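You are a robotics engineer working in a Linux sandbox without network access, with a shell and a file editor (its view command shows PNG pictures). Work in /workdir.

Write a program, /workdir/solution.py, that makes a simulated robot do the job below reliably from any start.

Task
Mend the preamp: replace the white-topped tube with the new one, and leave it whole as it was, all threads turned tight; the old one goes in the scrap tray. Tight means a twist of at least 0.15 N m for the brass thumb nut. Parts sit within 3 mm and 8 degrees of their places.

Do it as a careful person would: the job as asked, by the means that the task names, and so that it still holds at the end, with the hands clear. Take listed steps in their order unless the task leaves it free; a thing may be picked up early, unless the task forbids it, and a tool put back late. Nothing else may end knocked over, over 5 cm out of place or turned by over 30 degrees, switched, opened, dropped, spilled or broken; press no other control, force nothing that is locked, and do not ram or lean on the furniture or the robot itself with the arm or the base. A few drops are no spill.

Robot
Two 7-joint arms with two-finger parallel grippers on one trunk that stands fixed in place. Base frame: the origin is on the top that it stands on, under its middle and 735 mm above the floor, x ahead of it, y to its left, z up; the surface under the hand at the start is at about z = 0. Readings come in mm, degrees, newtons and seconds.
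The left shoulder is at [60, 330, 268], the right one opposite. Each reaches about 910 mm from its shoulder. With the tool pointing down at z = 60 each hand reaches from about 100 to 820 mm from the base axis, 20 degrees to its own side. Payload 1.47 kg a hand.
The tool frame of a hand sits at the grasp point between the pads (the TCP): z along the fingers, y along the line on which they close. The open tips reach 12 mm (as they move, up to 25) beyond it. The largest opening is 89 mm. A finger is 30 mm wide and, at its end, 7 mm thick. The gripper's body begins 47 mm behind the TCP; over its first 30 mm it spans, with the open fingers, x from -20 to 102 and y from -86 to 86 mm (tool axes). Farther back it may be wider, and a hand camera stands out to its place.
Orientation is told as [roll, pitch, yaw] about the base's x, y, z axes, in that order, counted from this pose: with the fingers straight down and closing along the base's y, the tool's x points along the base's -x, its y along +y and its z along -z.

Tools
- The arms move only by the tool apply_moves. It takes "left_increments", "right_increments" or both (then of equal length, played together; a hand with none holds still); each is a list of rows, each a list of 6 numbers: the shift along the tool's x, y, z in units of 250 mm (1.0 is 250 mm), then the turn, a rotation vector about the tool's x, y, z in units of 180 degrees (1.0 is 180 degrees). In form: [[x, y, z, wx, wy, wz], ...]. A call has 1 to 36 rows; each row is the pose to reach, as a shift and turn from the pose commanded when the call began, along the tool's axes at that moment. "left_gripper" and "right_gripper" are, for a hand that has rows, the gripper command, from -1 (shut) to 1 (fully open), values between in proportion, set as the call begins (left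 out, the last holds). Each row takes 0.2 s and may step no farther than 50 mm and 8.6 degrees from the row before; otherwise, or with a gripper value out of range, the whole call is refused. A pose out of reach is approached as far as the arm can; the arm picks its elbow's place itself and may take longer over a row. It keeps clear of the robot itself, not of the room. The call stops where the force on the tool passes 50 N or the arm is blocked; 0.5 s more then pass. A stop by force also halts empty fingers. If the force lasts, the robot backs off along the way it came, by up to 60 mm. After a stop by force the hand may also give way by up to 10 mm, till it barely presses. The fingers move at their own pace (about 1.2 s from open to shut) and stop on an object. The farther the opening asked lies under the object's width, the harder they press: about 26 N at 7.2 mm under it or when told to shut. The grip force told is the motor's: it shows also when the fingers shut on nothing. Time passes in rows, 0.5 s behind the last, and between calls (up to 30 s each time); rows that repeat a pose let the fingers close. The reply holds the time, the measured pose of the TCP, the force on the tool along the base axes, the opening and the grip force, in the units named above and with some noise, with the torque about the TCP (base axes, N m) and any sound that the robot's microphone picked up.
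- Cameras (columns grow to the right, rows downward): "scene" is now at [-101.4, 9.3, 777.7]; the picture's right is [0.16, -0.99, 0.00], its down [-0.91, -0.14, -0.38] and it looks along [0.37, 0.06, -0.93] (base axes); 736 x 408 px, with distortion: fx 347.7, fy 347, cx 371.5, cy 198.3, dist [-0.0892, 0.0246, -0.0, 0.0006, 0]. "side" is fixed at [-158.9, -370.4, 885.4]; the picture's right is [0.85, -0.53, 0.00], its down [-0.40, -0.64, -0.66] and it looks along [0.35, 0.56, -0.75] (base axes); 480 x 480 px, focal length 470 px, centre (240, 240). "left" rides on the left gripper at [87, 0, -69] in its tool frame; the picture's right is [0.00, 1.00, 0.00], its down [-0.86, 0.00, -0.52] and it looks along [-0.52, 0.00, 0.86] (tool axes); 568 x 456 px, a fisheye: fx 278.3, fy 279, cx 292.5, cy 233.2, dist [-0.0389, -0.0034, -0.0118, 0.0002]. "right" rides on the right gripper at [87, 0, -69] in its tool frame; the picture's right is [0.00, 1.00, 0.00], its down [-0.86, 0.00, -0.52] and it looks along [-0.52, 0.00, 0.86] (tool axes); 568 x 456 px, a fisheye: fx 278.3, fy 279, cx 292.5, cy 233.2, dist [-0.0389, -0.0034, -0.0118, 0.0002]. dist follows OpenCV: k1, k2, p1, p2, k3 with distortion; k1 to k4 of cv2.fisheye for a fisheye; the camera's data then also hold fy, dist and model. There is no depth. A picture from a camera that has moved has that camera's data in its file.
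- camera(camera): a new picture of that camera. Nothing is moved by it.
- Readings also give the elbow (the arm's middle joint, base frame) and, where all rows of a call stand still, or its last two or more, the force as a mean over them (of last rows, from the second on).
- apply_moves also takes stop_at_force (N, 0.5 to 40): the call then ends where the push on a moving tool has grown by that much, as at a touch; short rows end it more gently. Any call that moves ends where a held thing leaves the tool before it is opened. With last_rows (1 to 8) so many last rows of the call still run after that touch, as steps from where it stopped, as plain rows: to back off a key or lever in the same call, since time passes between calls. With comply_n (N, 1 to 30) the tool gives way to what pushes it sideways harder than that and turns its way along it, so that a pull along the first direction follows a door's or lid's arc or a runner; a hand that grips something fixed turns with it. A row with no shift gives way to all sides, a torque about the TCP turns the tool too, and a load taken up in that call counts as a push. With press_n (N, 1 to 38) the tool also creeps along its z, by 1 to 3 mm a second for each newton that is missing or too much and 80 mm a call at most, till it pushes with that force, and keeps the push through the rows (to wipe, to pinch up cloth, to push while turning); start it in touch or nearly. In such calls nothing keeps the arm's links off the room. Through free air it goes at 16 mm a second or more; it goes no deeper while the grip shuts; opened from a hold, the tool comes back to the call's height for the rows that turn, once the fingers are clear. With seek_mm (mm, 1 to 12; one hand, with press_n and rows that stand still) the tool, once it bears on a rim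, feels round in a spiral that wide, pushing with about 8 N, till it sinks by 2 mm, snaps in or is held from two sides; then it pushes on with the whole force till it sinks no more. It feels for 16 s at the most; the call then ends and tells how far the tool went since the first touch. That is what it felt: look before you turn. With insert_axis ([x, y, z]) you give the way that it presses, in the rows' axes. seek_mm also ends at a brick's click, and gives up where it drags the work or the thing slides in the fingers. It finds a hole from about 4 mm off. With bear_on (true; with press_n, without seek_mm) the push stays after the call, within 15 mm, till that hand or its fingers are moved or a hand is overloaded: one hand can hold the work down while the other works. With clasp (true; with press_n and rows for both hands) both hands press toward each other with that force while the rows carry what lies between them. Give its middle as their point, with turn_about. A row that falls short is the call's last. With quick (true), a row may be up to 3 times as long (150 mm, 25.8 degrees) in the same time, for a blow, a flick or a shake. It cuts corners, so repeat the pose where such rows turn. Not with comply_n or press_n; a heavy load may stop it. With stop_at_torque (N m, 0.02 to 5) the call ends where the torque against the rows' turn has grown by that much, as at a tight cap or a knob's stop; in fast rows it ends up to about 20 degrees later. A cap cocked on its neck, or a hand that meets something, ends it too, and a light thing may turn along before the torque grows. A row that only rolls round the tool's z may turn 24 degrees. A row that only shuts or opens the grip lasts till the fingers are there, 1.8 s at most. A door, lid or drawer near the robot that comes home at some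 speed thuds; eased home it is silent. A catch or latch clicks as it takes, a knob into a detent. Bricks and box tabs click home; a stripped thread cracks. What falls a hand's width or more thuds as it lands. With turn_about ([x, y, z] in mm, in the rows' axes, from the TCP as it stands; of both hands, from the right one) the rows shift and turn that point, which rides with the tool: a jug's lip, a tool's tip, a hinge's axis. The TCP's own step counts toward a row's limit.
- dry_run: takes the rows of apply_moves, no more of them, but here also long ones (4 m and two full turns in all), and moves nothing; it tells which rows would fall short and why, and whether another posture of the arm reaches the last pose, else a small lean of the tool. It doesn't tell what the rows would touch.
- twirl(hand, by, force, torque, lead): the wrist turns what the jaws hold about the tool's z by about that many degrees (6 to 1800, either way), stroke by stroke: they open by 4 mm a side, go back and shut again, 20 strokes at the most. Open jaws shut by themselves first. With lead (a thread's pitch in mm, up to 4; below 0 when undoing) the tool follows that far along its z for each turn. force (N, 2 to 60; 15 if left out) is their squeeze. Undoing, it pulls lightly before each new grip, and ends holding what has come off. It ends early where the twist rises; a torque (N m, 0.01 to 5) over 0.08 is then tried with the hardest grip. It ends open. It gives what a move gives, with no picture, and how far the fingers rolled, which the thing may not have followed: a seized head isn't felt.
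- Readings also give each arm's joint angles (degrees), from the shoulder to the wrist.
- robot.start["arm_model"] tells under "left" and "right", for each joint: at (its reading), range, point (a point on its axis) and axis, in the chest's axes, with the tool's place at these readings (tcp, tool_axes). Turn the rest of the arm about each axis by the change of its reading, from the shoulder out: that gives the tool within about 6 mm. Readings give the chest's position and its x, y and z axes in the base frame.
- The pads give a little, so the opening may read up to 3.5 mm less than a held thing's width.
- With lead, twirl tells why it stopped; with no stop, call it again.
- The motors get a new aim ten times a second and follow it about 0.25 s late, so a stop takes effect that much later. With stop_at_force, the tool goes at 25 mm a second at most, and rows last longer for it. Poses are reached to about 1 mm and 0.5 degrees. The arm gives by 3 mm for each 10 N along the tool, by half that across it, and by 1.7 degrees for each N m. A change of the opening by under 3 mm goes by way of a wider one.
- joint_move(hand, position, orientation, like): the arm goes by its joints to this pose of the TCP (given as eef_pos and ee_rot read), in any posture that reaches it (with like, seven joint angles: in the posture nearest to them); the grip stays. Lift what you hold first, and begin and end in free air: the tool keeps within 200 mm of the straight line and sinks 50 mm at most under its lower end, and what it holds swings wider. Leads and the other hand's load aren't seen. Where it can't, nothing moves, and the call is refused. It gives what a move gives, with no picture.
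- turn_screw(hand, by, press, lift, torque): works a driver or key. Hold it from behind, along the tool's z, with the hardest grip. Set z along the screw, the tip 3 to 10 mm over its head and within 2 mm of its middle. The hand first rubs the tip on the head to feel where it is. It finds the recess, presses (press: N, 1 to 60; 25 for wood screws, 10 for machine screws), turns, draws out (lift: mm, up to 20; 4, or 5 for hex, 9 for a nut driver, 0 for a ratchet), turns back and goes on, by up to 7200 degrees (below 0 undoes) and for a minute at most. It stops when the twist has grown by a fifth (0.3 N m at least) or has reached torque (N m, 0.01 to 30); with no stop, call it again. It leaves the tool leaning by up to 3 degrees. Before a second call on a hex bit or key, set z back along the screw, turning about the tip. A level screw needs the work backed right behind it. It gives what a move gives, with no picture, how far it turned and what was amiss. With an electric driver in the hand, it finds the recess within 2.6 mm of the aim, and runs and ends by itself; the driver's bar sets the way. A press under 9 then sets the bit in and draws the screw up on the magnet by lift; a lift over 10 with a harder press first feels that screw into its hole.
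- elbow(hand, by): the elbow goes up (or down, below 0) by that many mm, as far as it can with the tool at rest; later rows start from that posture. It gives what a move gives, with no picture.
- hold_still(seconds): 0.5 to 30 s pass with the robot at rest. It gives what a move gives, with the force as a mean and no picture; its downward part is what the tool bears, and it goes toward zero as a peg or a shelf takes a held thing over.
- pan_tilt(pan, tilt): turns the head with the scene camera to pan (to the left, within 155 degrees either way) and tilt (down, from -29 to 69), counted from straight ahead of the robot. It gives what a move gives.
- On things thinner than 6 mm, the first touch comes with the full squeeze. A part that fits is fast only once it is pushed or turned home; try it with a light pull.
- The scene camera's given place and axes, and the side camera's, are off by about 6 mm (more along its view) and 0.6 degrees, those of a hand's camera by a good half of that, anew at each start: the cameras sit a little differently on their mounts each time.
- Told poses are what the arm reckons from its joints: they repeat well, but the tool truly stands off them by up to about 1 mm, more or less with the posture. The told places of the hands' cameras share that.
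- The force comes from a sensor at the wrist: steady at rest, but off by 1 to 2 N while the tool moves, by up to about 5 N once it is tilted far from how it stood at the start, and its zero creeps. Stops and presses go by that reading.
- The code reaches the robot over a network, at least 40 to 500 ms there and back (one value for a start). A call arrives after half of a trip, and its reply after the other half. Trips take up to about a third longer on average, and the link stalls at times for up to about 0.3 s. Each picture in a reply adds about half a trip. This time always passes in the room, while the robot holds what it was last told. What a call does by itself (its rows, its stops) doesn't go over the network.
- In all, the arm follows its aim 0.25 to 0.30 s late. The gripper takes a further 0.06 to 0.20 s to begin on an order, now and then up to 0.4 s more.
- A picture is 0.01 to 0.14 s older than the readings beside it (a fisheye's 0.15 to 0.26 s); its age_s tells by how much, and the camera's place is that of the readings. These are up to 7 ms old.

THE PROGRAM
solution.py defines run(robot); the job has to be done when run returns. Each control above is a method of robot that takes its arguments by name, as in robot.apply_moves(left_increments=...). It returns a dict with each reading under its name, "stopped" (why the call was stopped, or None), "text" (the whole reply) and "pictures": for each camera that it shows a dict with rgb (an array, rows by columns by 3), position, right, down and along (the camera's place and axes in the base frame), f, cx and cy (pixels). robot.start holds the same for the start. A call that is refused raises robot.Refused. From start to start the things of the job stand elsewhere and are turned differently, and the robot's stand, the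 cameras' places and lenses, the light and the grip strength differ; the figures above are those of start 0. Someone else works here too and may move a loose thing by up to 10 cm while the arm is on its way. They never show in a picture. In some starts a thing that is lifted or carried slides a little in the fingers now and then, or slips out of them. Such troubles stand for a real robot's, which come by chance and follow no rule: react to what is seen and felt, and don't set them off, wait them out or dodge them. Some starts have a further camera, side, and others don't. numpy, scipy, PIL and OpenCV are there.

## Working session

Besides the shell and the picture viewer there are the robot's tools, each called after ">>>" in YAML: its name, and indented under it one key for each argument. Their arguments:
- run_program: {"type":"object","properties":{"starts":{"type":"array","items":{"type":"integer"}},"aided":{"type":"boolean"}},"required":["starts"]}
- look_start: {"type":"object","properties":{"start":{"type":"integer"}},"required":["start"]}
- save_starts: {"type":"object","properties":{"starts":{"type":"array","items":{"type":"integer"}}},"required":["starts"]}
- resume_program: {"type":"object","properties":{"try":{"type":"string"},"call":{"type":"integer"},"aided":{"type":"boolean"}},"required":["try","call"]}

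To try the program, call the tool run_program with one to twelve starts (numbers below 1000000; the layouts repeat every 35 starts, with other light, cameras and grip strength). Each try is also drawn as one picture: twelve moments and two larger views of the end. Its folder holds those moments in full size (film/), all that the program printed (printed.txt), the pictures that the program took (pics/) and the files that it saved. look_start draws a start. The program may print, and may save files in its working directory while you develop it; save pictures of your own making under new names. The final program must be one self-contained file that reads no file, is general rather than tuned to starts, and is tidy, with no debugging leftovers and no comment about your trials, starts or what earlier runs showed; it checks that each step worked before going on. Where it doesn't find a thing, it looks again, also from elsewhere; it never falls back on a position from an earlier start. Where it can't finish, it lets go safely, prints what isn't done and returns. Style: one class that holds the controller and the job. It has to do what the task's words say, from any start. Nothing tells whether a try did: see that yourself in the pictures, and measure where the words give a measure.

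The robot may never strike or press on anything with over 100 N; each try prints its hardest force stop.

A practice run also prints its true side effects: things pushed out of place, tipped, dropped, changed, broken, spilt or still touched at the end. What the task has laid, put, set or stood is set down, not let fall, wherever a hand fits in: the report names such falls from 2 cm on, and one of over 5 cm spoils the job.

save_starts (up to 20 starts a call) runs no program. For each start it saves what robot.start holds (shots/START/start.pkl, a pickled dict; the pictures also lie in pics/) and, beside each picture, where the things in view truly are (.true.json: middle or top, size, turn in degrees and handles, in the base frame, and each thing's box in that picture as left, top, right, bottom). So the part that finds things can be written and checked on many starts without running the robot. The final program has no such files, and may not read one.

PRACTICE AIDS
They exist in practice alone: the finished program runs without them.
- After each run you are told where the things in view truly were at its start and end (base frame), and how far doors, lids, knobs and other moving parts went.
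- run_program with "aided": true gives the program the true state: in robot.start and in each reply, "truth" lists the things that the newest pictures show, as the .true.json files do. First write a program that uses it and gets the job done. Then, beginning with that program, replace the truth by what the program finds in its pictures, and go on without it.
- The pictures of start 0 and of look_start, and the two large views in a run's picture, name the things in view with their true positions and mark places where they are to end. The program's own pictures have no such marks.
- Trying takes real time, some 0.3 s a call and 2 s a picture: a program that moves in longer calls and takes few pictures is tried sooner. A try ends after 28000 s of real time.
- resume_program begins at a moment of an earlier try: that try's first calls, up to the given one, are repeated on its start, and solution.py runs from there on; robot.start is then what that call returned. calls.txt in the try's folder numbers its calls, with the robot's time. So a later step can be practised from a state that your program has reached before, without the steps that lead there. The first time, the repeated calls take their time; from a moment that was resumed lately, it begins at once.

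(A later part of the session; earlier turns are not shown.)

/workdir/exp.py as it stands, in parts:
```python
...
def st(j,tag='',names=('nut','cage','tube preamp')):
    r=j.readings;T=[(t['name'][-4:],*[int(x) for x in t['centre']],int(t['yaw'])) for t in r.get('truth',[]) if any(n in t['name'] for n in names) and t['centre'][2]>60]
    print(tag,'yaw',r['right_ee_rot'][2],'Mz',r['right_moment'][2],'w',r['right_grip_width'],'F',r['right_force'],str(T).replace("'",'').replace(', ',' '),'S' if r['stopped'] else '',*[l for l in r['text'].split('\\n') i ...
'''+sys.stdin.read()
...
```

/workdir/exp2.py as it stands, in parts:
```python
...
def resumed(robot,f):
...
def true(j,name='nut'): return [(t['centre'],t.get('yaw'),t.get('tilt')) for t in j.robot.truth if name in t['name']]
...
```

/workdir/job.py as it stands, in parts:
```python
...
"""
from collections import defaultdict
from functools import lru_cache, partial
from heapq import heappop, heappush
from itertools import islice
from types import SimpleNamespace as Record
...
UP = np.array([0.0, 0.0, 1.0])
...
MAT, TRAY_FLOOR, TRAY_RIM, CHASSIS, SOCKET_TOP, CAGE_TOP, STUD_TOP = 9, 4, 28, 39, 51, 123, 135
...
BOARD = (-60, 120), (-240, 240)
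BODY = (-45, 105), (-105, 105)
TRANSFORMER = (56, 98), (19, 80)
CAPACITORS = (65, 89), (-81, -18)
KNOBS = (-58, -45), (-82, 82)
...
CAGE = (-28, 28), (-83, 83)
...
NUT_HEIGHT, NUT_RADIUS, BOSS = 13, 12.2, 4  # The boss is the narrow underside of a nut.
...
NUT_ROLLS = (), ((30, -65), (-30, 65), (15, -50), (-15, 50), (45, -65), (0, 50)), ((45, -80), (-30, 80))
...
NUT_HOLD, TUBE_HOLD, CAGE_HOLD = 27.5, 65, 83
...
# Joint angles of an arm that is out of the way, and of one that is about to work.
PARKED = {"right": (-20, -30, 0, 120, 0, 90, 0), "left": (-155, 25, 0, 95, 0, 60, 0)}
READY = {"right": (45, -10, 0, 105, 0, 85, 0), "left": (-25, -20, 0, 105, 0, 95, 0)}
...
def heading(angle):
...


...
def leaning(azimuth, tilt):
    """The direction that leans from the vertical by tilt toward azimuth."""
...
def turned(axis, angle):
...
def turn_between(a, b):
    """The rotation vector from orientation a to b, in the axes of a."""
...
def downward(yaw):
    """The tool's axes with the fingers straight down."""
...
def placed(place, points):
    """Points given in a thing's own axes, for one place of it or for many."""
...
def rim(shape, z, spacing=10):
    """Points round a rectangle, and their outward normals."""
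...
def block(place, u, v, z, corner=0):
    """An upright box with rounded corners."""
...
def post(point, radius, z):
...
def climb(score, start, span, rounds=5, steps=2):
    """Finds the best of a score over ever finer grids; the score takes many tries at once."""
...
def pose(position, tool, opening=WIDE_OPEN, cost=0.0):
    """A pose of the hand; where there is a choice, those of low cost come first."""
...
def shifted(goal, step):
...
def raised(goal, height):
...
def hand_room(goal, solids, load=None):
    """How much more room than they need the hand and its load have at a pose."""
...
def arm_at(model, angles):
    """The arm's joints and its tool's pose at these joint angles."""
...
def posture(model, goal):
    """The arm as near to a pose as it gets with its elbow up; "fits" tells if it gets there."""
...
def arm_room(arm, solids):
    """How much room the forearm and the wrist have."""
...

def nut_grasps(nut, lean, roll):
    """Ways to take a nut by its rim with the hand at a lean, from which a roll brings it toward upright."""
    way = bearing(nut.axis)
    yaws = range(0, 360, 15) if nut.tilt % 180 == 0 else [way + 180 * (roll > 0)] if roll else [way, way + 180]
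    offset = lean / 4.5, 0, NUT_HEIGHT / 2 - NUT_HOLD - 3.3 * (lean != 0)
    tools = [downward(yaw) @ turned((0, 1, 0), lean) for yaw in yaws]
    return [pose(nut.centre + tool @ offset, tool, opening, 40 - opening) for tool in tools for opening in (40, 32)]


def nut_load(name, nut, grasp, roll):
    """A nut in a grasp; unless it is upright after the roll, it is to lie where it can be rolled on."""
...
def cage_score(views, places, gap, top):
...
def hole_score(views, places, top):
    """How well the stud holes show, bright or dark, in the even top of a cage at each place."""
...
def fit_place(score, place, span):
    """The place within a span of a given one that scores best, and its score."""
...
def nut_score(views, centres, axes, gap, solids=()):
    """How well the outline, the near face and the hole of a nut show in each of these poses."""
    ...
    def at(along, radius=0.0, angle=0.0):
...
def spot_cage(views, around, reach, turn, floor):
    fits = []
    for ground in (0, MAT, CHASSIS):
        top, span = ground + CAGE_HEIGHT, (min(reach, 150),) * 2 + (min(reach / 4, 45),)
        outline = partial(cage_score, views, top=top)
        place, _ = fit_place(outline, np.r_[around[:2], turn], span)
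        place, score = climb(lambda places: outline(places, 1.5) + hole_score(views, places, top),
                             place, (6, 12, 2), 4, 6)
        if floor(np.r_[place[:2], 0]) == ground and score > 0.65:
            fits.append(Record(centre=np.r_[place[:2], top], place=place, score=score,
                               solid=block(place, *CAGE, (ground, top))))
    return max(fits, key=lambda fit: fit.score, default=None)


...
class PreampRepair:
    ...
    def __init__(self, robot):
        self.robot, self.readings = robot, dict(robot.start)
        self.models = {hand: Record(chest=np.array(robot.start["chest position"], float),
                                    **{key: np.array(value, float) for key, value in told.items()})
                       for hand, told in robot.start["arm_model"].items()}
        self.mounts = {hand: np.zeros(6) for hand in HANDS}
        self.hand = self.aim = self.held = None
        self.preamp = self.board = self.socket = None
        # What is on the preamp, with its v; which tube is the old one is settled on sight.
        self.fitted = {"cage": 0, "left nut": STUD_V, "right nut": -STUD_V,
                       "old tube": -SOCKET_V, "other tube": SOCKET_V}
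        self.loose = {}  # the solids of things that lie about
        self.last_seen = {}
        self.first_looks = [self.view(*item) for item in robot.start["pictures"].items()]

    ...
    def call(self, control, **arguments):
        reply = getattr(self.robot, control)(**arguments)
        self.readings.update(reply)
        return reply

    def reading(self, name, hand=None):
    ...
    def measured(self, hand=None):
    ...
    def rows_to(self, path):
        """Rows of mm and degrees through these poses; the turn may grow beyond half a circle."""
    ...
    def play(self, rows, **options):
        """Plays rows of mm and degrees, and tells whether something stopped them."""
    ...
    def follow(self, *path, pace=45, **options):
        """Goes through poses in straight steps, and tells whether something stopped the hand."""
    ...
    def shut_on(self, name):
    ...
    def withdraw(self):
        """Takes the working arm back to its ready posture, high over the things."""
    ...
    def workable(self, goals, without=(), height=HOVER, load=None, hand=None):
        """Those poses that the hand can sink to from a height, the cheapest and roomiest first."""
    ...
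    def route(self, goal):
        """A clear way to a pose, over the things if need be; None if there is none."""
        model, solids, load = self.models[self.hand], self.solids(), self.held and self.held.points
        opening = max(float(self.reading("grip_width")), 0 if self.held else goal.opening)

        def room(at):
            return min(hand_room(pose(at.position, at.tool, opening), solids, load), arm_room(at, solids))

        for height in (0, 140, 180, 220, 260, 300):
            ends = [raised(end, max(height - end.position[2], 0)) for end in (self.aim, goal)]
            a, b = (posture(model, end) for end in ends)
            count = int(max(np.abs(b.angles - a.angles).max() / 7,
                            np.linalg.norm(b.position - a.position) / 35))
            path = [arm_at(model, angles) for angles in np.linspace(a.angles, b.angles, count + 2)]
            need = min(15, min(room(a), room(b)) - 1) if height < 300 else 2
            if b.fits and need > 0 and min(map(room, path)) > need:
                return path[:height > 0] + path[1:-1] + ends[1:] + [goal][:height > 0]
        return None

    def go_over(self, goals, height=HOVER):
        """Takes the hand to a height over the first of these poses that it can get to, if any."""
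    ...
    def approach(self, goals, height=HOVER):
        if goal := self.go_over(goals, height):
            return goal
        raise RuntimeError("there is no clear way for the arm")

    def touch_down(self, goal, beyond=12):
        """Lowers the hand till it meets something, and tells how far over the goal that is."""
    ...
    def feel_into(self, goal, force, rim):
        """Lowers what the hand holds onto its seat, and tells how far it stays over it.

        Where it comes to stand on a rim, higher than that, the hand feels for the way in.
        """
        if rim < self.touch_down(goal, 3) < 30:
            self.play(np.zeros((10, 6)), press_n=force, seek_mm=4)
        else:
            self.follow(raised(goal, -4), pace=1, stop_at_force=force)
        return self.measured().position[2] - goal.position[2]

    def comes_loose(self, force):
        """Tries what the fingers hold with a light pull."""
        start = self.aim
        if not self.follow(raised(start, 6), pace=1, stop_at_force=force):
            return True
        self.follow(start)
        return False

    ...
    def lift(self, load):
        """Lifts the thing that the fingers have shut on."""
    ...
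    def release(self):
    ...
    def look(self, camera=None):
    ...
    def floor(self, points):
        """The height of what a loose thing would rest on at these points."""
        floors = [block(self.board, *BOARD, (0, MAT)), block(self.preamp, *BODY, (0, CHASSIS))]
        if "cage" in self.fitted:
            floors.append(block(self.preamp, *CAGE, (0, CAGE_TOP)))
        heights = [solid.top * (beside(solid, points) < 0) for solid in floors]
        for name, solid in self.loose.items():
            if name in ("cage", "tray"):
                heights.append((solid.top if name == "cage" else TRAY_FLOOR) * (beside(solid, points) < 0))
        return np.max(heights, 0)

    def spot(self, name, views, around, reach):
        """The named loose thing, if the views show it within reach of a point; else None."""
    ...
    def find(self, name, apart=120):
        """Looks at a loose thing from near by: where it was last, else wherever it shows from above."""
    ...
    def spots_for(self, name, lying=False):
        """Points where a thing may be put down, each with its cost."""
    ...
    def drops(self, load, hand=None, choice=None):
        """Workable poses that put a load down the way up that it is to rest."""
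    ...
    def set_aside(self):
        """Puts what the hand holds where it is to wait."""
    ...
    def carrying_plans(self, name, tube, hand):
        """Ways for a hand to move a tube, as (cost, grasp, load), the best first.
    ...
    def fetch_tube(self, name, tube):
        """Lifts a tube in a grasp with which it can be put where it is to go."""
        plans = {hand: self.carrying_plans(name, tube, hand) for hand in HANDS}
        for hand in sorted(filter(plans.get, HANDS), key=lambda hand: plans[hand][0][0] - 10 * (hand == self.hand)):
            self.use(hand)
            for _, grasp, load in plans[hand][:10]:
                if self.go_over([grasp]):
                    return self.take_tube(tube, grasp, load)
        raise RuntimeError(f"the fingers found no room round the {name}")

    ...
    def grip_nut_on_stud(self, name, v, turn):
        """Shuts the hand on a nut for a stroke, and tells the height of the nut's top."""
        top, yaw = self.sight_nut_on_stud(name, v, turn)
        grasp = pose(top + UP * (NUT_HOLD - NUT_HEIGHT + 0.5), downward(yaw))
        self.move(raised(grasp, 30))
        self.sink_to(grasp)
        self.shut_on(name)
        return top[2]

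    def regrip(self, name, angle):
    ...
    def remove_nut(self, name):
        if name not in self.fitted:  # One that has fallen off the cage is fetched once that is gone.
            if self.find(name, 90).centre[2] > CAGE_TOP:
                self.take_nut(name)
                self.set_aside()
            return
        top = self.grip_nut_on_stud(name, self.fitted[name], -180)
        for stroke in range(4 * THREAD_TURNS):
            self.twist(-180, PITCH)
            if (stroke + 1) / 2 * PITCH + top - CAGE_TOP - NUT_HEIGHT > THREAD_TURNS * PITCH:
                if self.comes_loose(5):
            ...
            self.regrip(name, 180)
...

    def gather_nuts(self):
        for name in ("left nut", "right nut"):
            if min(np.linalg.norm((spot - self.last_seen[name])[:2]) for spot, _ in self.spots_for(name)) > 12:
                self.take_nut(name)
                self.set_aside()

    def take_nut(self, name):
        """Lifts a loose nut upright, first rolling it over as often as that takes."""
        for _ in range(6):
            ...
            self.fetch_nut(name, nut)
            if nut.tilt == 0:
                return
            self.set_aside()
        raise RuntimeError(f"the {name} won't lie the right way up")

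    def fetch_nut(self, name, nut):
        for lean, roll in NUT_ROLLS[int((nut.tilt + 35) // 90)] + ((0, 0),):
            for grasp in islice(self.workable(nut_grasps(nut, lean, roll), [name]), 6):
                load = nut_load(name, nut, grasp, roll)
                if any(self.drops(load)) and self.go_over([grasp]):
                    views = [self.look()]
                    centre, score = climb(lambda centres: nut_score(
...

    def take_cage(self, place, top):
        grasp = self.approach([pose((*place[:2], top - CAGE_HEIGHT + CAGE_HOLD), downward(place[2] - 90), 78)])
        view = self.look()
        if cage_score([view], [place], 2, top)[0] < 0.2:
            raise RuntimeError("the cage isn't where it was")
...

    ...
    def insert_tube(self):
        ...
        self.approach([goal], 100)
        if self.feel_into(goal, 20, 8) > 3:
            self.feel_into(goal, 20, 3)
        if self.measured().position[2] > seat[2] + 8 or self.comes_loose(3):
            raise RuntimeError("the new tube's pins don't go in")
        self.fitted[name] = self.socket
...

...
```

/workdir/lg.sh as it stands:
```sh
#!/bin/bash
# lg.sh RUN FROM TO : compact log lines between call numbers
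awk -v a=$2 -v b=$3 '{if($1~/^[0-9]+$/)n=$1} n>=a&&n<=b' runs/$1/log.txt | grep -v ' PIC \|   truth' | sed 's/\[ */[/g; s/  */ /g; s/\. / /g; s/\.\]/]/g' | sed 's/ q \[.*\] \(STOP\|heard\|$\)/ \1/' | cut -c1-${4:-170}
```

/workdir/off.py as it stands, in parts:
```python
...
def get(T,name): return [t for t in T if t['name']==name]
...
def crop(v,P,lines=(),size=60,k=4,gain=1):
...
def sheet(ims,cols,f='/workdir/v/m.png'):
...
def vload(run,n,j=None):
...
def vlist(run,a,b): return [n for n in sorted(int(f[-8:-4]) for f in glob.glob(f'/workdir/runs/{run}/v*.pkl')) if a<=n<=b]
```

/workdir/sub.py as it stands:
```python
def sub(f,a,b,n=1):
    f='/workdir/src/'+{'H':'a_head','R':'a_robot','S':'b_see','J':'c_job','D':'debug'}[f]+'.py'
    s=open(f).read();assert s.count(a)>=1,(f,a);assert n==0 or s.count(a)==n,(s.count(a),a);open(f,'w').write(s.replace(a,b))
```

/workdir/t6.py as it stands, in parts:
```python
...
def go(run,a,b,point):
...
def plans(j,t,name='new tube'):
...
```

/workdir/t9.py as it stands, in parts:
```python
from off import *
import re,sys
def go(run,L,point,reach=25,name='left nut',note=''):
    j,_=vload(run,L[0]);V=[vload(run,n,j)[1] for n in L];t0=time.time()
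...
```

```bash
cd /workdir; cat build.py; cat > t14.py <<'E'
from t6 import *
def why(j,goal):
    model, solids, load = j.models[j.hand], j.solids(), j.held and j.held.points
    opening=27
    def room(at): return hand_room(pose(at.position, at.tool, opening), solids, load), arm_room(at, solids)
    for height in (0, 140, 180, 220, 260, 300):
        ends = [raised(end, max(height - end.position[2], 0)) for end in (j.aim, goal)]
        a, b = (posture(model, end) for end in ends)
        count = int(max(np.abs(b.angles - a.angles).max() / 7, np.linalg.norm(b.position - a.position) / 35))
        path = [arm_at(model, angles) for angles in np.linspace(a.angles, b.angles, count + 2)]
        print(height,a.fits,b.fits,np.round(room(a)),np.round(room(b)),np.round(np.min([room(p) for p in path],0)),a.angles.round(),b.angles.round())
for run,a,b,p,h,at in(('033_start24',43,55,(155,404,14),'right',(175.58,392.98,39.87)),('033_start0',43,56,(86,220,37),'left',(83,215,63))):
    j,t=go(run,a,b,p);j.hand=h
    c,g,l=min(j.carrying_plans('new tube',t,h),key=lambda p:np.linalg.norm(p[1].position-at))
    print(g.position)
    j.aim=raised(g,70);j.held=l;j.loose.pop('new tube');j.readings[h+'_grip_width']=27
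    why(j,raised(next(j.drops(l)),70))
E
python3 t14.py
```

```text
import sys
parts=[open(f'/workdir/src/{n}.py').read().rstrip('\n')+'\n' for n in('a_head','a_robot','b_see','c_job')]
code='\n\n'.join(parts)
open('/workdir/job.py','w').write(code)
if len(sys.argv)>1 and sys.argv[1]=='clean': open('/workdir/solution.py','w').write(code)
elif len(sys.argv)>1: open('/workdir/solution.py','w').write(code+'\n\nRESUME=%r\n'%(sys.argv[2] if len(sys.argv)>2 else None)+open('/workdir/src/debug.py').read())
033_start24 [51, 55] (array([155.68, 404.3 ,  14.39]), array([-0.89,  0.45, -0.03]), np.float64(91.7), np.float64(0.37))
[175.58 392.98  39.87]
0 True True [11. 64.] [44. 85.] [-34.  64.] [ 74.  53.   0.  63.  34.  56. -85.] [  49.   19.   -0.  111.   12.   78. -161.]
140 True True [11. 64.] [58. 97.] [-34.  64.] [ 74.  51.   0.  62.  33.  59. -83.] [  49.   17.   -0.  110.   12.   81. -161.]
180 True True [11. 64.] [ 86. 118.] [-7. 64.] [ 73.  49.   0.  59.  31.  64. -80.] [  49.   14.   -0.  107.   12.   87. -160.]
220 True True [11. 70.] [108. 144.] [11. 70.] [ 73.  49.   0.  54.  30.  69. -77.] [  49.   12.   -0.  103.   12.   93. -159.]
260 True True [11. 87.] [132. 165.] [11. 87.] [ 73.  50.   0.  46.  29.  75. -74.] [  49.   11.   -0.   98.   12.   99. -157.]
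300 True True [ 22. 100.] [162. 188.] [ 22. 100.] [ 72.  57.   0.  27.  28.  85. -69.] [  48.   11.   -0.   92.   12.  105. -156.]
033_start0 [46, 51, 56] (array([ 86.11, 220.71,  37.  ]), array([0., 0., 1.]), np.float64(0.0), np.float64(0.27))
[ 83.11 215.51  63.39]
0 True True [19. 23.] [40. 91.] [ -0. -17.] [100. -45.  -0. 169. -10.  84. -17.] [ 72.  19.   0. 108. -23.  75. -38.]
140 True True [19. 23.] [40. 91.] [  2. -17.] [100. -45.  -0. 168. -10.  86. -17.] [ 72.  19.   0. 108. -23.  75. -38.]
180 True True [19. 23.] [67. 89.] [  3. -17.] [100. -49.  -0. 163. -10.  94. -18.] [ 72.  16.   0. 106. -22.  80. -40.]
220 True True [19. 23.] [86. 87.] [  3. -16.] [101. -50.  -0. 157. -10. 102. -19.] [ 72.  14.   0. 102. -22.  86. -42.]
260 True True [19. 23.] [111.  86.] [  3. -16.] [101. -51.  -0. 151. -10. 108. -20.] [ 72.  12.   0.  97. -22.  92. -44.]
300 True True [19. 23.] [133.  84.] [  2. -16.] [101. -50.   0. 144. -10. 114. -21.] [ 73.  12.   0.  92. -22.  97. -46.]
```

```bash
cd /workdir; cat > t15.py <<'E'
from t6 import *
exec(open('t14.py').read().split('for run,a,b')[0])
j,t=go('033_start24',152,166,(155,404,14));j.hand='right'
P=j.carrying_plans('new tube',t,'right')
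c,g,l=min(P,key=lambda p:np.linalg.norm(p[1].position-(176,392,39))+np.linalg.norm(turn_between(p[1].tool,Rotation.from_euler('xyz',[0,-30,161],degrees=True).as_matrix()@downward(0))))
print(g.position,[p[1] is g for p in P].index(True))
j.aim=raised(g,70);j.held=l;j.loose.pop('new tube');j.readings['right_grip_width']=30
D=list(islice(j.drops(l),10));print(len(D))
for d in D[:2]: print(d.position);why(j,raised(d,70))
print([j.route(raised(d,70)) is not None for d in D])
E
python3 t15.py; tail -n 8 runs/033_start24/log.txt | cut -c1-250
```

```text
033_start24 [161, 165] (array([154.78, 403.3 ,  14.39]), array([-0.87,  0.5 , -0.03]), np.float64(91.7), np.float64(0.33))
[175.2  392.95  39.87] 9
10
[270.5  -85.39  40.24]
0 True True [27. 81.] [ 52. 119.] [-34.  81.] [68. 74. 15. 25. 16. 81. 88.] [ 51.   7.   0. 129.  -2.  74.  -3.]
140 False True [26. 80.] [ 68. 136.] [-26.  80.] [69. 71. 12. 25. 19. 83. 89.] [ 51.   4.   0. 127.  -2.  79.  -3.]
180 False True [24. 78.] [ 92. 160.] [ 3. 78.] [68. 68. 16. 25. 16. 85. 91.] [ 51.   0.   0. 124.  -2.  86.  -3.]
220 False True [22. 80.] [115. 179.] [13. 80.] [67. 65. 19. 25. 13. 87. 93.] [ 51.  -2.   0. 120.  -2.  92.  -4.]
260 False True [20. 92.] [138. 179.] [ 2. 92.] [65. 63. 29. 25.  4. 88. 97.] [ 51.  -4.   0. 115.  -2.  99.  -4.]
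300 False True [ 18. 112.] [167. 179.] [  2. 112.] [65. 59. 27. 25.  7. 89. 97.] [ 51.  -5.   0. 109.  -2. 105.  -4.]
[250.5  -85.46  40.24]
0 True True [27. 81.] [ 52. 133.] [-34.  81.] [68. 74. 15. 25. 16. 81. 88.] [ 53.   4.   0. 132.  -1.  74.  -2.]
140 False True [26. 80.] [ 77. 152.] [-20.  80.] [69. 71. 12. 25. 19. 83. 89.] [ 53.   1.   0. 130.  -1.  79.  -2.]
180 False True [24. 78.] [105. 172.] [ 8. 78.] [68. 68. 16. 25. 16. 85. 91.] [ 53.  -2.  -0. 127.  -1.  85.  -2.]
220 False True [22. 80.] [130. 172.] [ 8. 80.] [67. 65. 19. 25. 13. 87. 93.] [ 53.  -5.  -0. 123.  -1.  92.  -2.]
260 False True [20. 92.] [154. 172.] [-3. 91.] [65. 63. 29. 25.  4. 88. 97.] [ 53.  -6.   0. 118.  -1.  99.  -2.]
300 False True [ 18. 112.] [180. 172.] [ -3. 111.] [65. 59. 27. 25.  7. 89. 97.] [ 53.  -7.   0. 112.  -1. 105.  -2.]
[False, False, True, False, False, False, False, False, False, False]
      LOW elbow [160.0, -50.0, 281.9]
185 t276 r 1 {'gripper': -1.0} [176.6 392.7  39. ] [  0. -30. 161.] F [-0.6  0.6  0.2] Mz 0.03 w 30.8 q [67 78 18 30 13 73 86] 
      LOW elbow [159.9, -49.9, 282.9]
186 t278 r 6  [176.1 393.   55.4] [  0. -30. 161.] F [-0.4  0.4  0. ] Mz 0.01 w 30.8 q [67 76 18 31 13 74 86] 
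      LOW elbow [161.0, -51.1, 291.1]
187 t279 r 4  [176.2 392.3 110. ] [  0. -30. 161.] F [-0.3  0.3 -0.2] Mz 0.02 w 30.8 q [68 74 18 26 13 81 89] 
      LOW elbow [158.1, -50.9, 301.1]
!! there is no clear way for the arm
```

```bash
cd /workdir; ./lg.sh 033_start23 245 275 200; python3 - <<'E'
from off import *
L=vlist('033_start23',258,275);print(L)
j,_=vload('033_start23',L[0]);V=[vload('033_start23',n,j)[1] for n in L]
for top in (123,128,133,138,143):
    outline=partial(cage_score,V,top=top)
    place,s=fit_place(outline,j.preamp,(25,25,6))
    p2,s2=climb(lambda places: outline(places, 1.5) + hole_score(V, places, top),place, (6, 12, 2), 4, 6)
    print(top,place,round(s,2),p2,round(s2,2))
L2=vlist('033_start0',324,338);j2,_=vload('033_start0',L2[0]);V2=[vload('033_start0',n,j2)[1] for n in L2]
print(L2,j2.preamp)
caps=[placed(j2.preamp,np.array([77,v,76])+12*heading(np.arange(0,360,15.))) for v in (-69,-30)]
sheet([crop(v,(195,150,130),size=300,k=1.5) for v in V[:3]]+[crop(v,(257,100,50),caps,size=150,k=3) for v in V2[:3]],3)
E
```

```text
245 t483 r 1 {'gripper': 0.75} [214.9 150.6 223 ] [0 0 -180] F [0.2 0.3 -0.2] Mz 0.01 w 78.1 
246 t487 r 14 [195.7 152 191.5] [0 -0 -90] F [0.3 0.3 -0.1] Mz 0.01 w 78.1 
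247 t488 r 1 [195.5 151.8 191.4] [0 -0 -90] F [0.1 0.3 0 ] Mz 0.01 w 78.1 
249 t492 r 14 {'stop_at_force': 8} [194.9 151.2 122.5] [0 -0 -90] F [0.1 0.4 0.2] Mz 0.01 w 78.1 
250 t494 r 1 {'gripper': -1.0} [195.1 151 122.1] [-0 -0 -90] F [0.2 0.2 0.1] Mz 0.0 w 56.1 
251 t496 r 6 [194.4 151 137.2] [0 -0 -90] F [0.1 -0.2 -1.9] Mz 0.0 w 56.1 
252 t498 r 4 [195.2 151.7 192.4] [0 0 -90] F [0.1 0 0 ] Mz 0.0 w 0.0 STOP stopped in row 4 (right hand): the held thing left the tool; the commanded pose is now the measured one
253 t499 r 1 {'gripper': -0.66} [195.3 151.7 192.4] [0 0 -90] F [0 0 0] Mz 0.0 w 14.9 
!! the cage slipped out
## let go after call 253 00:15:25 preamp [195.2 151.5 0.4]
254 t501 r 5 [195.7 151.6 259.8] [0 0 -90] F [0.1 0.4 -0.1] Mz 0.01 w 14.9 
## draw back after call 254 00:15:29 preamp [195.2 151.5 0.4]
256 t503 r 1 {'gripper': 1.0} [195.7 151.7 259.5] [0 0 -90] F [0.1 0.4 0.1] Mz 0.0 w 88.7 
257 t506 r 9 [360 -30.3 366.1] [0 0 -135] F [0 0.3 -0.1] Mz 0.0 w 88.7 
258 t507 r J [360.2 -30.1 366.2] [0 0 -135] F [-0.1 0.1 -0.1] Mz 0.0 w 88.7 
## take off the cage after call 258 00:15:42 preamp [195.2 151.5 0.4]
260 t513 r 22 [283.6 47.5 310 ] [-0 -0 -46] F [0 0.3 0.2] Mz 0.0 w 88.7 
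261 t518 r 22 [184.4 95.5 254.1] [-0 0 44] F [0 0.9 0.1] Mz 0.01 w 88.7 
262 t520 r 5 [164.6 100.7 244.1] [0 0 60] F [0.2 0.2 0 ] Mz 0.01 w 88.7 
263 t521 r 1 [164.9 100.5 244 ] [0 0 60] F [0.1 0.4 -0.2] Mz 0.01 w 88.7 
266 t526 r 19 [184.8 168.7 198.1] [-0 0 -60] F [0.1 0.4 -0.2] Mz 0.0 w 88.7 
267 t527 r 1 [185 168.7 198.2] [-0 0 -60] F [0.1 0.3 -0.1] Mz 0.0 w 88.7 
270 t532 r 18 [215.1 151.9 198.3] [-0 0 -180] F [0 0.1 -0.1] Mz 0.01 w 88.7 
271 t533 r 1 [215.1 151.9 198.2] [-0 0 -180] F [0.2 -0.1 -0.2] Mz 0.0 w 88.7 
 = spot_cage None
 = spot_cage None
274 t543 r 15 [195.9 131.5 223.2] [0 -0 90] F [0.2 0.1 0 ] Mz 0.0 w 88.7 
275 t544 r 1 [195.9 131.6 223.1] [0 -0 90] F [0.1 0.1 0 ] Mz 0.0 w 88.7 
[264, 268, 272]
123 [181.8  154.3    0.19] 0.3 [182.43 153.8    0.57] 0.32
128 [192.83 154.23   0.65] 0.31 [192.95 145.23   1.07] 0.36
133 [192.45 154.45   1.05] 0.38 [192.2  154.45   1.13] 0.41
138 [192.08 151.45   0.26] 0.37 [199.7  151.2    0.59] 0.59
143 [190.73 151.53   0.65] 0.43 [190.85 147.28   0.07] 0.49
[329, 333, 338] [195.14 147.75   0.45]
```

View /workdir/v/m.png

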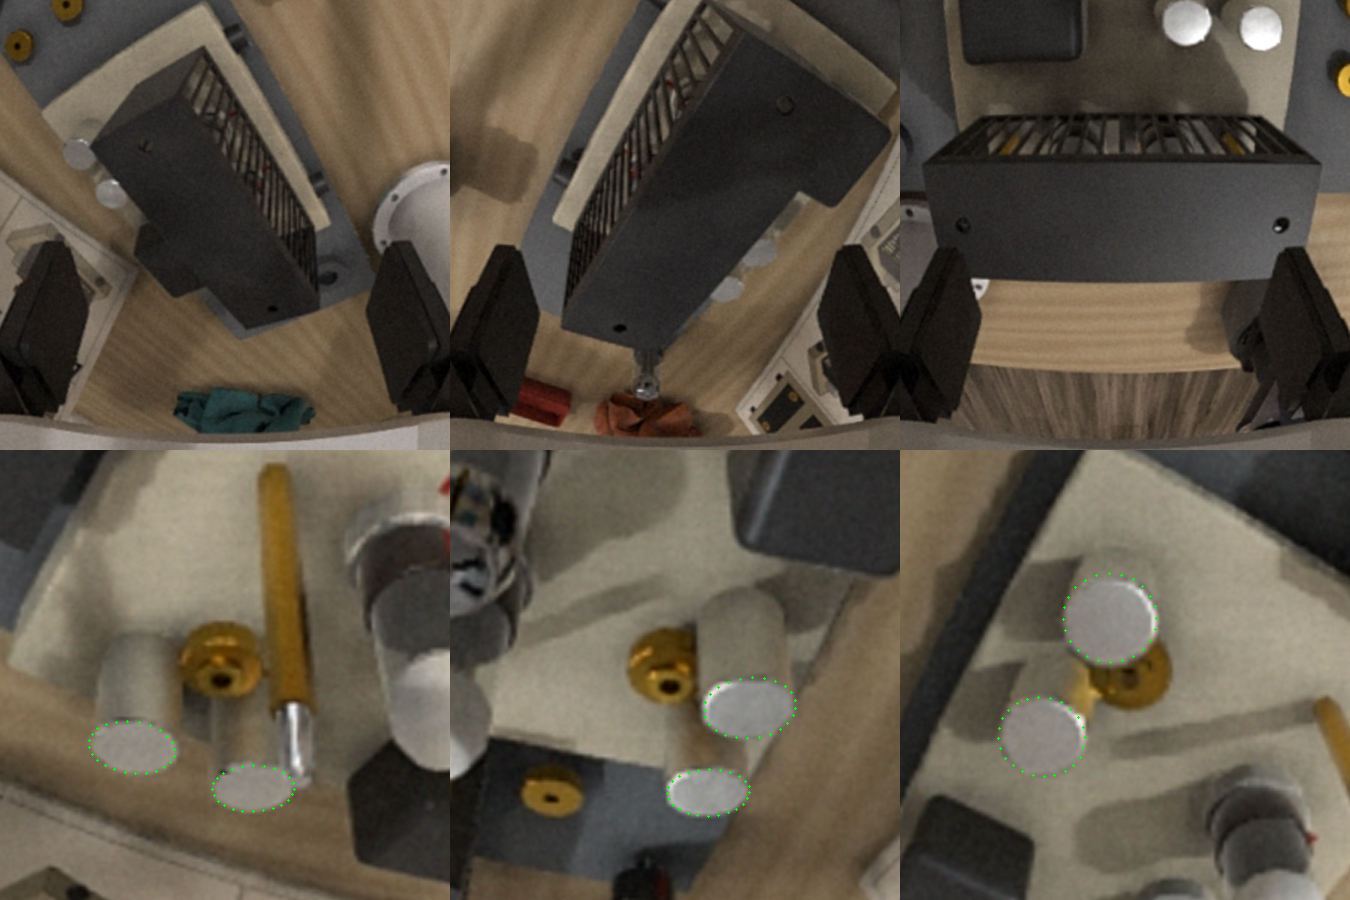

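```bash
cd /workdir; python3 - <<'E'
from off import *
L=vlist('033_start23',258,292);print(L)
j,_=vload('033_start23',L[0]);V=[vload('033_start23',n,j)[1] for n in L]
print([t for t in V[0].truth if 'cage' in t['name']],j.preamp)
pl=np.array([195,151,0.5])
lines=[placed(pl,rim(CAGE,z,6)[0]) for z in (138,54)]+[placed(pl,np.array([0,v,138])+3*heading(np.arange(0,360,60.))) for v in (68,-68)]
sheet([crop(v,(195,150,120),lines,size=300,k=1.5,gain=1.5) for v in V[:6]],3)
for v in V[:7]: print(cage_score([v],[pl],2,138),hole_score([v],pl[None],138))
E
```

```text
[264, 268, 272, 276, 280, 284, 288]
[{'name': 'tube cage', 'centre': [197.0, 151.0, 96.0], 'size': [166.0, 56.0, 84.0], 'yaw': -90.0, 'tilt': 5, 'foot_top_z': [52.0, 140.0]}] [195.23 151.53   0.39]
[0.12] [-0.03]
[0.18] [-0.03]
[0.31] [0.]
[-0.03] [0.]
[0.29] [-0.03]
[-0.02] [-0.05]
[0.43] [-0.12]
```

View /workdir/v/m.png

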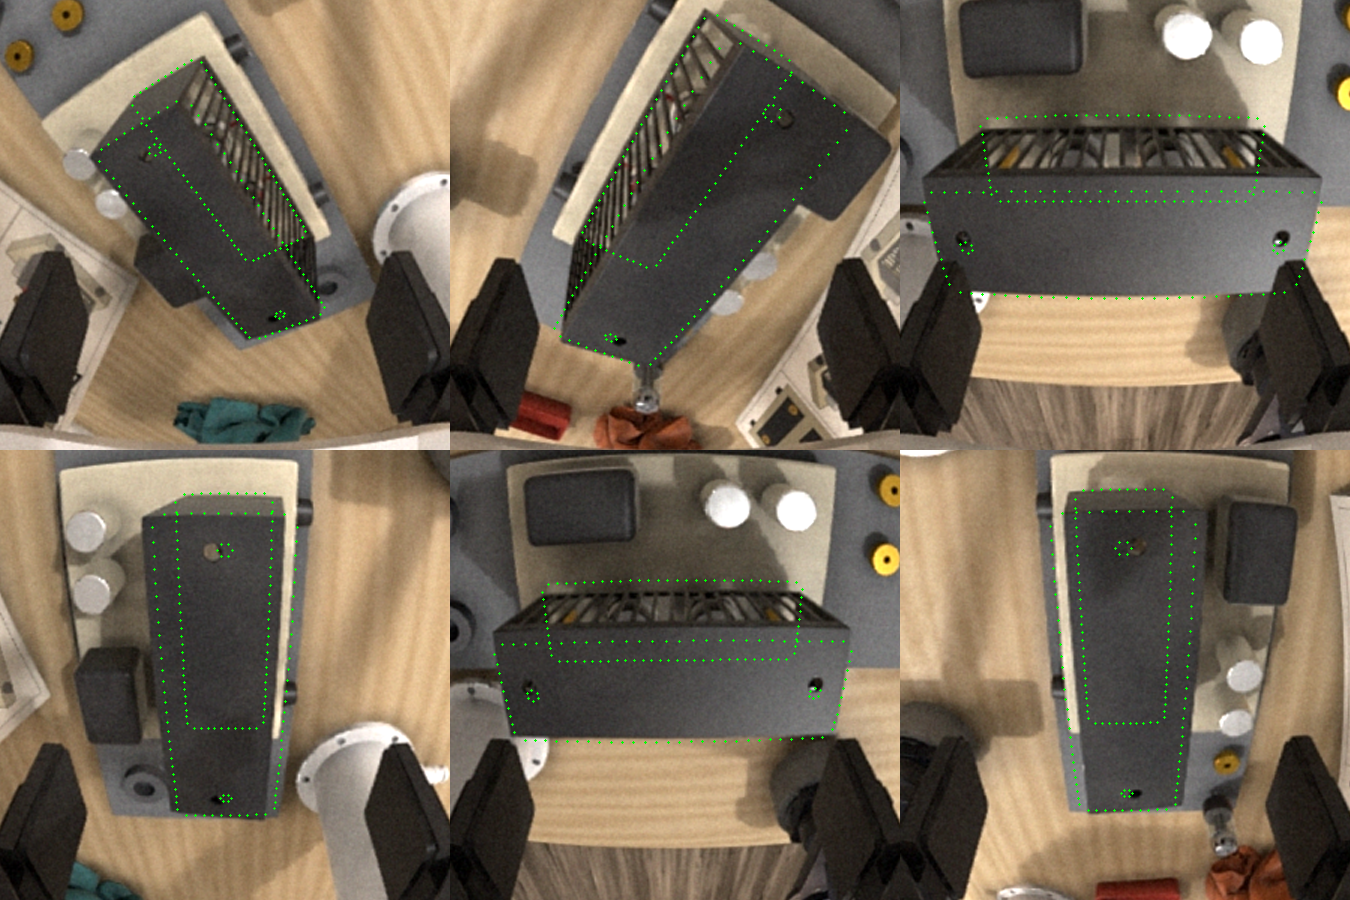

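```bash
cd /workdir; cat exp2.py; python3 - <<'E'
from sub import sub
sub('H','CAPACITORS = (65, 89), (-81, -18)','CAPACITORS = (77, -69, 0), (77, -30, 0)')
sub('J','''block(preamp, *TRANSFORMER, (CHASSIS, 76)),
                   block(preamp, *CAPACITORS, (CHASSIS, 76), 12), block(preamp, *KNOBS, (MAT, 34))]
''','''block(preamp, *KNOBS, (MAT, 34)),
                   block(preamp, *TRANSFORMER, (CHASSIS, PARTS_TOP))]
                + [post(can, 12, (CHASSIS, PARTS_TOP)) for can in placed(preamp, CAPACITORS)]
''')
sub('H','''MAT, TRAY_FLOOR, TRAY_RIM, CHASSIS, SOCKET_TOP, CAGE_TOP, STUD_TOP = 9, 4, 28, 39, 51, 123, 135''','''MAT, TRAY_FLOOR, TRAY_RIM, CHASSIS, PARTS_TOP, CAGE_TOP, STUD_TOP = 9, 4, 28, 39, 76, 123, 135''')
sub('S','TRANSFORMER, 76,','TRANSFORMER, PARTS_TOP,')
E
grep -n SOCKET_TOP src/*.py; python3 build.py; python3 - <<'E'
from off import *
L2=vlist('033_start0',324,338);j,_=vload('033_start0',L2[0]);V=[vload('033_start0',n,j)[1] for n in L2]
nut=j.spot('right nut',V,np.array([257,100,45.]),25);print(nut.centre,nut.tilt,nut.score,(nut.centre-np.r_[j.preamp[:2],0])@turned(UP,j.preamp[2]))
print([t for t in V[0].truth if 'nut' in t['name']])
S=j.solids('right nut')
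for off in (0,4,8,10,12,14):
  R=[(round(hand_room(pose(nut.centre+downward(y)@(off,0,NUT_HEIGHT/2-NUT_HOLD-1),downward(y),30),[s for s in S if s.top>41]),1),y) for y in range(0,360,5)]
  print(off,max(R))
E
```

```text
import sys
code=open('/workdir/job.py').read()+'\nRESUME=None\n'+open('/workdir/src/debug.py').read()+'''
def resumed(robot,f):
    spy=Spy(robot);saved=pickle.load(open(f,'rb'));spy.start={**saved['start'],**robot.start,'pictures':{}};spy.n=saved['n']
    j=spy.job=PreampRepair(spy);vars(j).update(saved['job']);j.aim=j.measured();return j
def true(j,name='nut'): return [(t['centre'],t.get('yaw'),t.get('tilt')) for t in j.robot.truth if name in t['name']]
'''+sys.stdin.read()
open('/workdir/solution.py','w').write(code)
[256.38  97.94  45.5 ] 0.0 0.6172928714379669 [ 60.84 -50.29  45.5 ]
[{'name': 'brass thumb nut', 'centre': [235.0, -8.0, 16.0], 'size': [25.0, 25.0, 13.0], 'yaw': -57.0, 'tilt': 0, 'foot_top_z': [9.0, 22.0]}, {'name': 'brass thumb nut', 'centre': [257.0, 100.0, 45.0], 'size': [25.0, 25.0, 13.0], 'yaw': -82.0, 'tilt': 180, 'foot_top_z': [39.0, 52.0]}]
0 (np.float64(-10.0), 335)
4 (np.float64(-8.9), 0)
8 (np.float64(-5.5), 0)
10 (np.float64(-5.3), 355)
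12 (np.float64(-5.5), 355)
14 (np.float64(-5.1), 120)
```

```bash
cd /workdir; python3 - <<'E'
from off import *
L2=vlist('033_start0',324,338);j,_=vload('033_start0',L2[0]);V=[vload('033_start0',n,j)[1] for n in L2]
nut=j.spot('right nut',V,np.array([257,100,45.]),25)
for c in (nut.centre,):
  print([round(float(climb(lambda p:nut_score(V,p,np.tile(leaning(np.array(0.),np.array(t)),(len(p),1)),1.5,j.solids('right nut')),c,(3,3,0))[1]),2) for t in(0.,180.)])
S=j.solids('right nut')
for off in (-8,-10,-12,-14):
  R=[(round(hand_room(pose(nut.centre+downward(y)@(off,0,NUT_HEIGHT/2-NUT_HOLD-1),downward(y),30),[s for s in S if s.top>41]),1),y) for y in range(0,360,5)]
  print(off,max(R))
print('shut fingers')
for off in (0,4,8):
  R=[(round(hand_room(pose(nut.centre+UP*(6.5+25)+heading(float(a))*off,downward(y),0),[s for s in S if s.top>41]),1),y,a) for y in range(0,360,15) for a in range(0,360,30)]
  print(off,sorted(R)[-3:])
E
```

```text
[0.59, 0.57]
-8 (np.float64(-4.9), 180)
-10 (np.float64(-2.9), 180)
-12 (np.float64(-1.0), 180)
-14 (np.float64(1.0), 180)
shut fingers
0 [(np.float64(-3.2), 225, 270), (np.float64(-3.2), 225, 300), (np.float64(-3.2), 225, 330)]
4 [(np.float64(-1.3), 240, 180), (np.float64(-0.4), 45, 180), (np.float64(-0.4), 225, 180)]
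8 [(np.float64(0.6), 240, 210), (np.float64(0.9), 240, 180), (np.float64(1.3), 150, 180)]
```

```bash
cd /workdir; python3 exp2.py <<'E'
def run(robot):
    j=resumed(robot,'/workdir/runs/033_start0/s0342.pkl')
    c=np.array([256.4,98.5,45.5]);j.loose.pop('right nut',None)
    g=pose(c+UP*(6.5+25)+(-9,0,0),downward(180+45),0)
    goals=[pose(c+UP*(6.5+25)+heading(float(a))*off,downward(y),0,off) for y in range(0,360,15) for a in range(0,360,30) for off in (8,10)]
    g=j.approach(j.workable(goals,['right nut']));print(g.position,g.tool[:,0])
    j.look();print(true(j))
    print(j.touch_down(g,4));print(j.measured().position)
    rows=j.rows_to([shifted(j.aim,np.array([-s,0,0.])) for s in np.r_[0,0,0,np.arange(2,25,2.)]])
    j.play(rows,press_n=5);print(j.measured().position,j.reading('force'))
    j.release();j.look();print(true(j))
E
```

```text
(no output)
```

>>> resume_program:
  try: "033_start0"
  call: 342
  aided: true

```text
start 0: the program ran to its end; ended at 828 s after 12 calls; force stops 0; side effects: none; picture: runs/034_start0/film.png
truly, at the start (base frame, mm): tube cage middle [195.0, 150.0, 81.0], turned -90.0 degrees; tube middle [195.0, 176.0, 77.0], turned -90.0 degrees; tube middle [87.0, 220.0, 37.0], turned 159.0 degrees; brass thumb nut middle [195.0, 218.0, 129.0], turned -90.0 degrees; brass thumb nut middle [195.0, 82.0, 129.0], turned -90.0 degrees; white-topped tube middle [195.0, 124.0, 77.0], turned -90.0 degrees; scrap tray top [229.0, -220.0, 4.0], turned -89.0 degrees; teal band t-shirt middle [405.0, 572.0, 36.0], its own corners (two of the hem, then the upper outer ends) [[326.0, 572.0, 2.0], [398.0, 583.0, 2.0], [452.0, 479.0, 1.0], [350.0, 655.0, 1.0]], the middle of its top edge [487.0, 559.0,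 5.0], 19% lying open; preamp leaflet middle [511.0, 132.0, 133.0], turned -94.0 degrees; tube preamp middle [219.0, 150.0, 72.0], turned -90.0 degrees; preamp board middle [225.0, 150.0, 12.0], turned -90.0 degrees
truly, at the end (base frame, mm): tube cage middle [180.0, -55.0, 51.0], turned -90.0 degrees; tube middle [194.0, 175.0, 77.0], turned -90.0 degrees; tube middle [287.0, -67.0, 46.0], turned 159.0 degrees; brass thumb nut middle [235.0, -8.0, 16.0], turned -57.0 degrees; brass thumb nut middle [253.0, 100.0, 45.0], turned -83.0 degrees; white-topped tube middle [194.0, 123.0, 77.0], turned -90.0 degrees; scrap tray top [229.0, -220.0, 4.0], turned -89.0 degrees; tube preamp middle [218.0, 149.0, 72.0], turned -90.0 degrees; preamp board middle [225.0, 150.0, 12.0], turned -90.0 degrees; preamp leaflet middle [511.0, 132.0, 133.0], turned -94.0 degrees; scrap tray middle [229.0, -220.0, 14.0], turned -89.0 degrees; orange band t-shirt middle [395.0, -272.0, 36.0], its own corners (two of the hem, then the upper outer ends) [[474.0, -273.0, 2.0], [402.0, -283.0, 2.0], [348.0, -180.0, 1.0], [450.0, -355.0, 1.0]], the middle of its top edge [313.0, -259.0, 5.0], 19% lying open
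[248.4  98.5  77. ] [ 0.9 -0.5  0. ]
[([235.0, -8.0, 16.0], -57.0, 0), ([257.0, 100.0, 45.0], -82.0, 180)]
-1.0999999999999943
[248.7  97.5  75.9]
[230.8  97.2  76.1] [ 9.5 -3.   5.7]
[([235.0, -8.0, 16.0], -57.0, 0), ([253.0, 100.0, 45.0], -83.0, 180)]
```

```bash
cd /workdir; cp -r src src_bak033; python3 - <<'E'
from sub import sub
# sideways entry to a nut
sub('R','''def nut_grasps(nut, lean, roll):
    """Ways to take a nut by its rim with the hand at a lean, from which a roll brings it toward upright."""''','''def nut_grasps(nut, lean, roll, aside):
    """Ways to put the fingers round a nut's rim, at a lean from which a roll turns it toward upright."""''')
sub('R','offset = lean / 4.5, 0,','offset = lean / 4.5 + aside, 0,')
sub('J','''        for lean, roll in NUT_ROLLS[int((nut.tilt + 35) // 90)] + ((0, 0),):
            for grasp in islice(self.workable(nut_grasps(nut, lean, roll), [name]), 6):
                load = nut_load(name, nut, grasp, roll)
                if any(self.drops(load)) and self.go_over([grasp]):
''','''        """Lifts a nut; in a tight spot the fingers go down beside it and slide in as far as they can."""
        choices = ([(lean, roll, 0) for lean, roll in NUT_ROLLS[int((nut.tilt + 35) // 90)]]
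                   + [(0, 0, aside) for aside in (0, 6, -6, 11, -11, 14, -14, 17, -17)])
        for lean, roll, aside in choices:
            for grasp in islice(self.workable(nut_grasps(nut, lean, roll, aside), [name]), 6):
                if any(self.drops(nut_load(name, nut, grasp, roll))) and self.go_over([grasp]):
''')
sub('J','''                    self.shut_on(name)
                    return self.lift(load)
''','''                    if aside:
                        self.follow(shifted(self.aim, -aside * grasp.tool[:, 0]), pace=1, stop_at_force=3)
                    self.shut_on(name)
                    return self.lift(nut_load(name, nut, self.aim, roll))
''')
sub('J','''            if nut.tilt == 0:
                return
            self.set_aside()''','''            if nut.tilt == 0 and np.linalg.norm(self.held.points.mean(0)[:2]) < 3:
                return
            self.set_aside()''')
sub('J','''"""Lifts a loose nut upright, first rolling it over as often as that takes."""''','''"""Lifts a loose nut upright and by its middle, moving it as often as that takes."""''')
sub('J','''            if min(np.linalg.norm((spot - self.last_seen[name])[:2]) for spot, _ in self.spots_for(name)) > 12:
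                self.take_nut(name)
                self.set_aside()''','''            if min(np.linalg.norm((spot - self.last_seen[name])[:2]) for spot, _ in self.spots_for(name)) > 12:
                self.fetch_nut(name, self.find(name, 90))
                self.set_aside()''')
sub('J','''            if self.find(name, 90).centre[2] > CAGE_TOP:
                self.take_nut(name)
                self.set_aside()
            return''','''            if (nut := self.find(name, 90)).centre[2] > CAGE_TOP:
                self.fetch_nut(name, nut)
                self.set_aside()
            return''')
sub('J','''floors = [block(self.board, *BOARD, (0, MAT)), block(self.preamp, *BODY, (0, CHASSIS))]''','''floors = [block(self.board, *BOARD, (0, MAT)), block(self.preamp, *BODY, (0, CHASSIS)),
                  block(self.preamp, *TRANSFORMER, (0, PARTS_TOP))]''')
# routes
sub('J','''        for height in (0, 140, 180, 220, 260, 300):
            ends''','''        best, best_room = None, 2
        for height in (0, 140, 180, 220, 260, 300):
            ends''')
sub('J','''            need = min(15, min(room(a), room(b)) - 1) if height < 300 else 2
            if b.fits and need > 0 and min(map(room, path)) > need:
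                return path[:height > 0] + path[1:-1] + ends[1:] + [goal][:height > 0]
        return None''','''            way = path[:height > 0] + path[1:-1] + ends[1:] + [goal][:height > 0]
            least = min(map(room, path)) if b.fits else 0
            if least > np.clip(min(room(a), room(b)) - 1, 0, 15):
                return way
            if least > best_room:
                best, best_room = way, least
        return best''')
sub('J','''        if goal := self.go_over(goals, height):
            return goal
        raise RuntimeError("there is no clear way for the arm")''','''        """Like go_over, but by way of the ready posture if need be, and it has to arrive."""
        goals, again = tee(goals)
        if goal := self.go_over(goals, height) or self.withdraw() or self.go_over(again, height):
            return goal
        raise RuntimeError("there is no clear way for the arm")''')
sub('H','from itertools import islice','from itertools import islice, tee')
sub('J','in plans[hand][:10]:','in plans[hand][:30]:')
sub('H','"left": (-155, 25,','"left": (-168, 25,')
# pressing and pulling
sub('J','''        if rim < self.touch_down(goal, 3) < 30:
            self.play(np.zeros((10, 6)), press_n=force, seek_mm=4)
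        else:
            self.follow(raised(goal, -4), pace=1, stop_at_force=force)
        return''','''        height = self.touch_down(goal, 3)
        if height < 30:
            self.play(np.zeros((10, 6)), press_n=force, **({"seek_mm": 4} if height > rim else {}))
        return''')
sub('J','''        start = self.aim
        if not self.follow(raised(start, 6), pace=1, stop_at_force=force):
            return True
        self.follow(start)''','''        start = self.measured()
        if not self.follow(raised(start, 6), pace=1, stop_at_force=force):
            return True
        self.follow(start)''')
sub('J','''        if self.feel_into(goal, 20, 8) > 3:
            self.feel_into(goal, 20, 3)
        if self.measured().position[2] > seat[2] + 8 or self.comes_loose(3):
            raise''','''        self.sounds.clear()
        for rim_height in (8, 2):
            if "snap" not in self.sounds:
                self.feel_into(goal, 22, rim_height)
        if self.measured().position[2] > seat[2] + (8 if "snap" in self.sounds else 2) or self.comes_loose(3):
            raise''')
sub('J','''        self.readings.update(reply)
        return reply''','''        self.readings.update(reply)
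        self.sounds.update(re.findall(r"\\w+", reply.get("heard") or ""))
        return reply''')
sub('H','from collections import defaultdict','import re\nfrom collections import defaultdict')
sub('J','''        self.last_seen = {}
''','''        self.last_seen, self.sounds = {}, set()
''')
# a cage that has dropped back
sub('S','''    for ground in (0, MAT, CHASSIS):''','''    for ground in (0, MAT, CHASSIS, CHASSIS + 15):  # At the last it hangs on top of its studs.''')
sub('S','''        if floor(np.r_[place[:2], 0]) == ground and score > 0.65:''','''        if floor(np.r_[place[:2], 0]) == min(ground, CHASSIS) and score > (0.65 if ground <= MAT else 0.45):''')
sub('J','''        view = self.look()
        if cage_score([view], [place], 2, top)[0] < 0.2:''','''        if top < CAGE_TOP and cage_score([self.look()], [place], 2, top)[0] < 0.2:''')
E
python3 build.py; cat > t16.py <<'E'
from off import *
L=vlist('033_start23',258,292)
j,_=vload('033_start23',L[0]);V=[vload('033_start23',n,j)[1] for n in L]
def show(j,V,p,r): t0=time.time();c=j.spot('cage',V,np.array(p,float),r);print(len(V),r,c and (c.centre,c.place[2].round(1),round(c.score,2)),round(time.time()-t0))
show(j,V[:3],(195,151,54),25);show(j,V[:3],(195,151,54),140);show(j,V[3:7],(195,151,54),25);show(j,V[3:7],(195,151,54),520)
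for run,a,b in(('033_start12',263,281),('033_start22',310,327),('033_start18',318,336)):
  L=vlist(run,a,b);j,_=vload(run,L[0]);V=[vload(run,n,j)[1] for n in L]
  show(j,V,j.preamp,25);show(j,V[:2],j.preamp,25);show(j,V,j.preamp,520)
E
python3 t16.py
```

```text
3 25 (array([199.77, 151.12, 138.  ]), np.float64(0.6), np.float64(0.59)) 2
3 140 (array([199.75, 151.25, 138.  ]), np.float64(0.6), np.float64(0.59)) 6
4 25 (array([199.92, 151.45, 138.  ]), np.float64(0.5), np.float64(0.91)) 3
4 520 (array([199.88, 151.5 , 138.  ]), np.float64(0.6), np.float64(0.91)) 8
4 25 None 3
2 25 None 1
4 520 None 9
4 25 None 3
2 25 None 2
4 520 None 10
4 25 None 3
2 25 None 1
4 520 None 8
```

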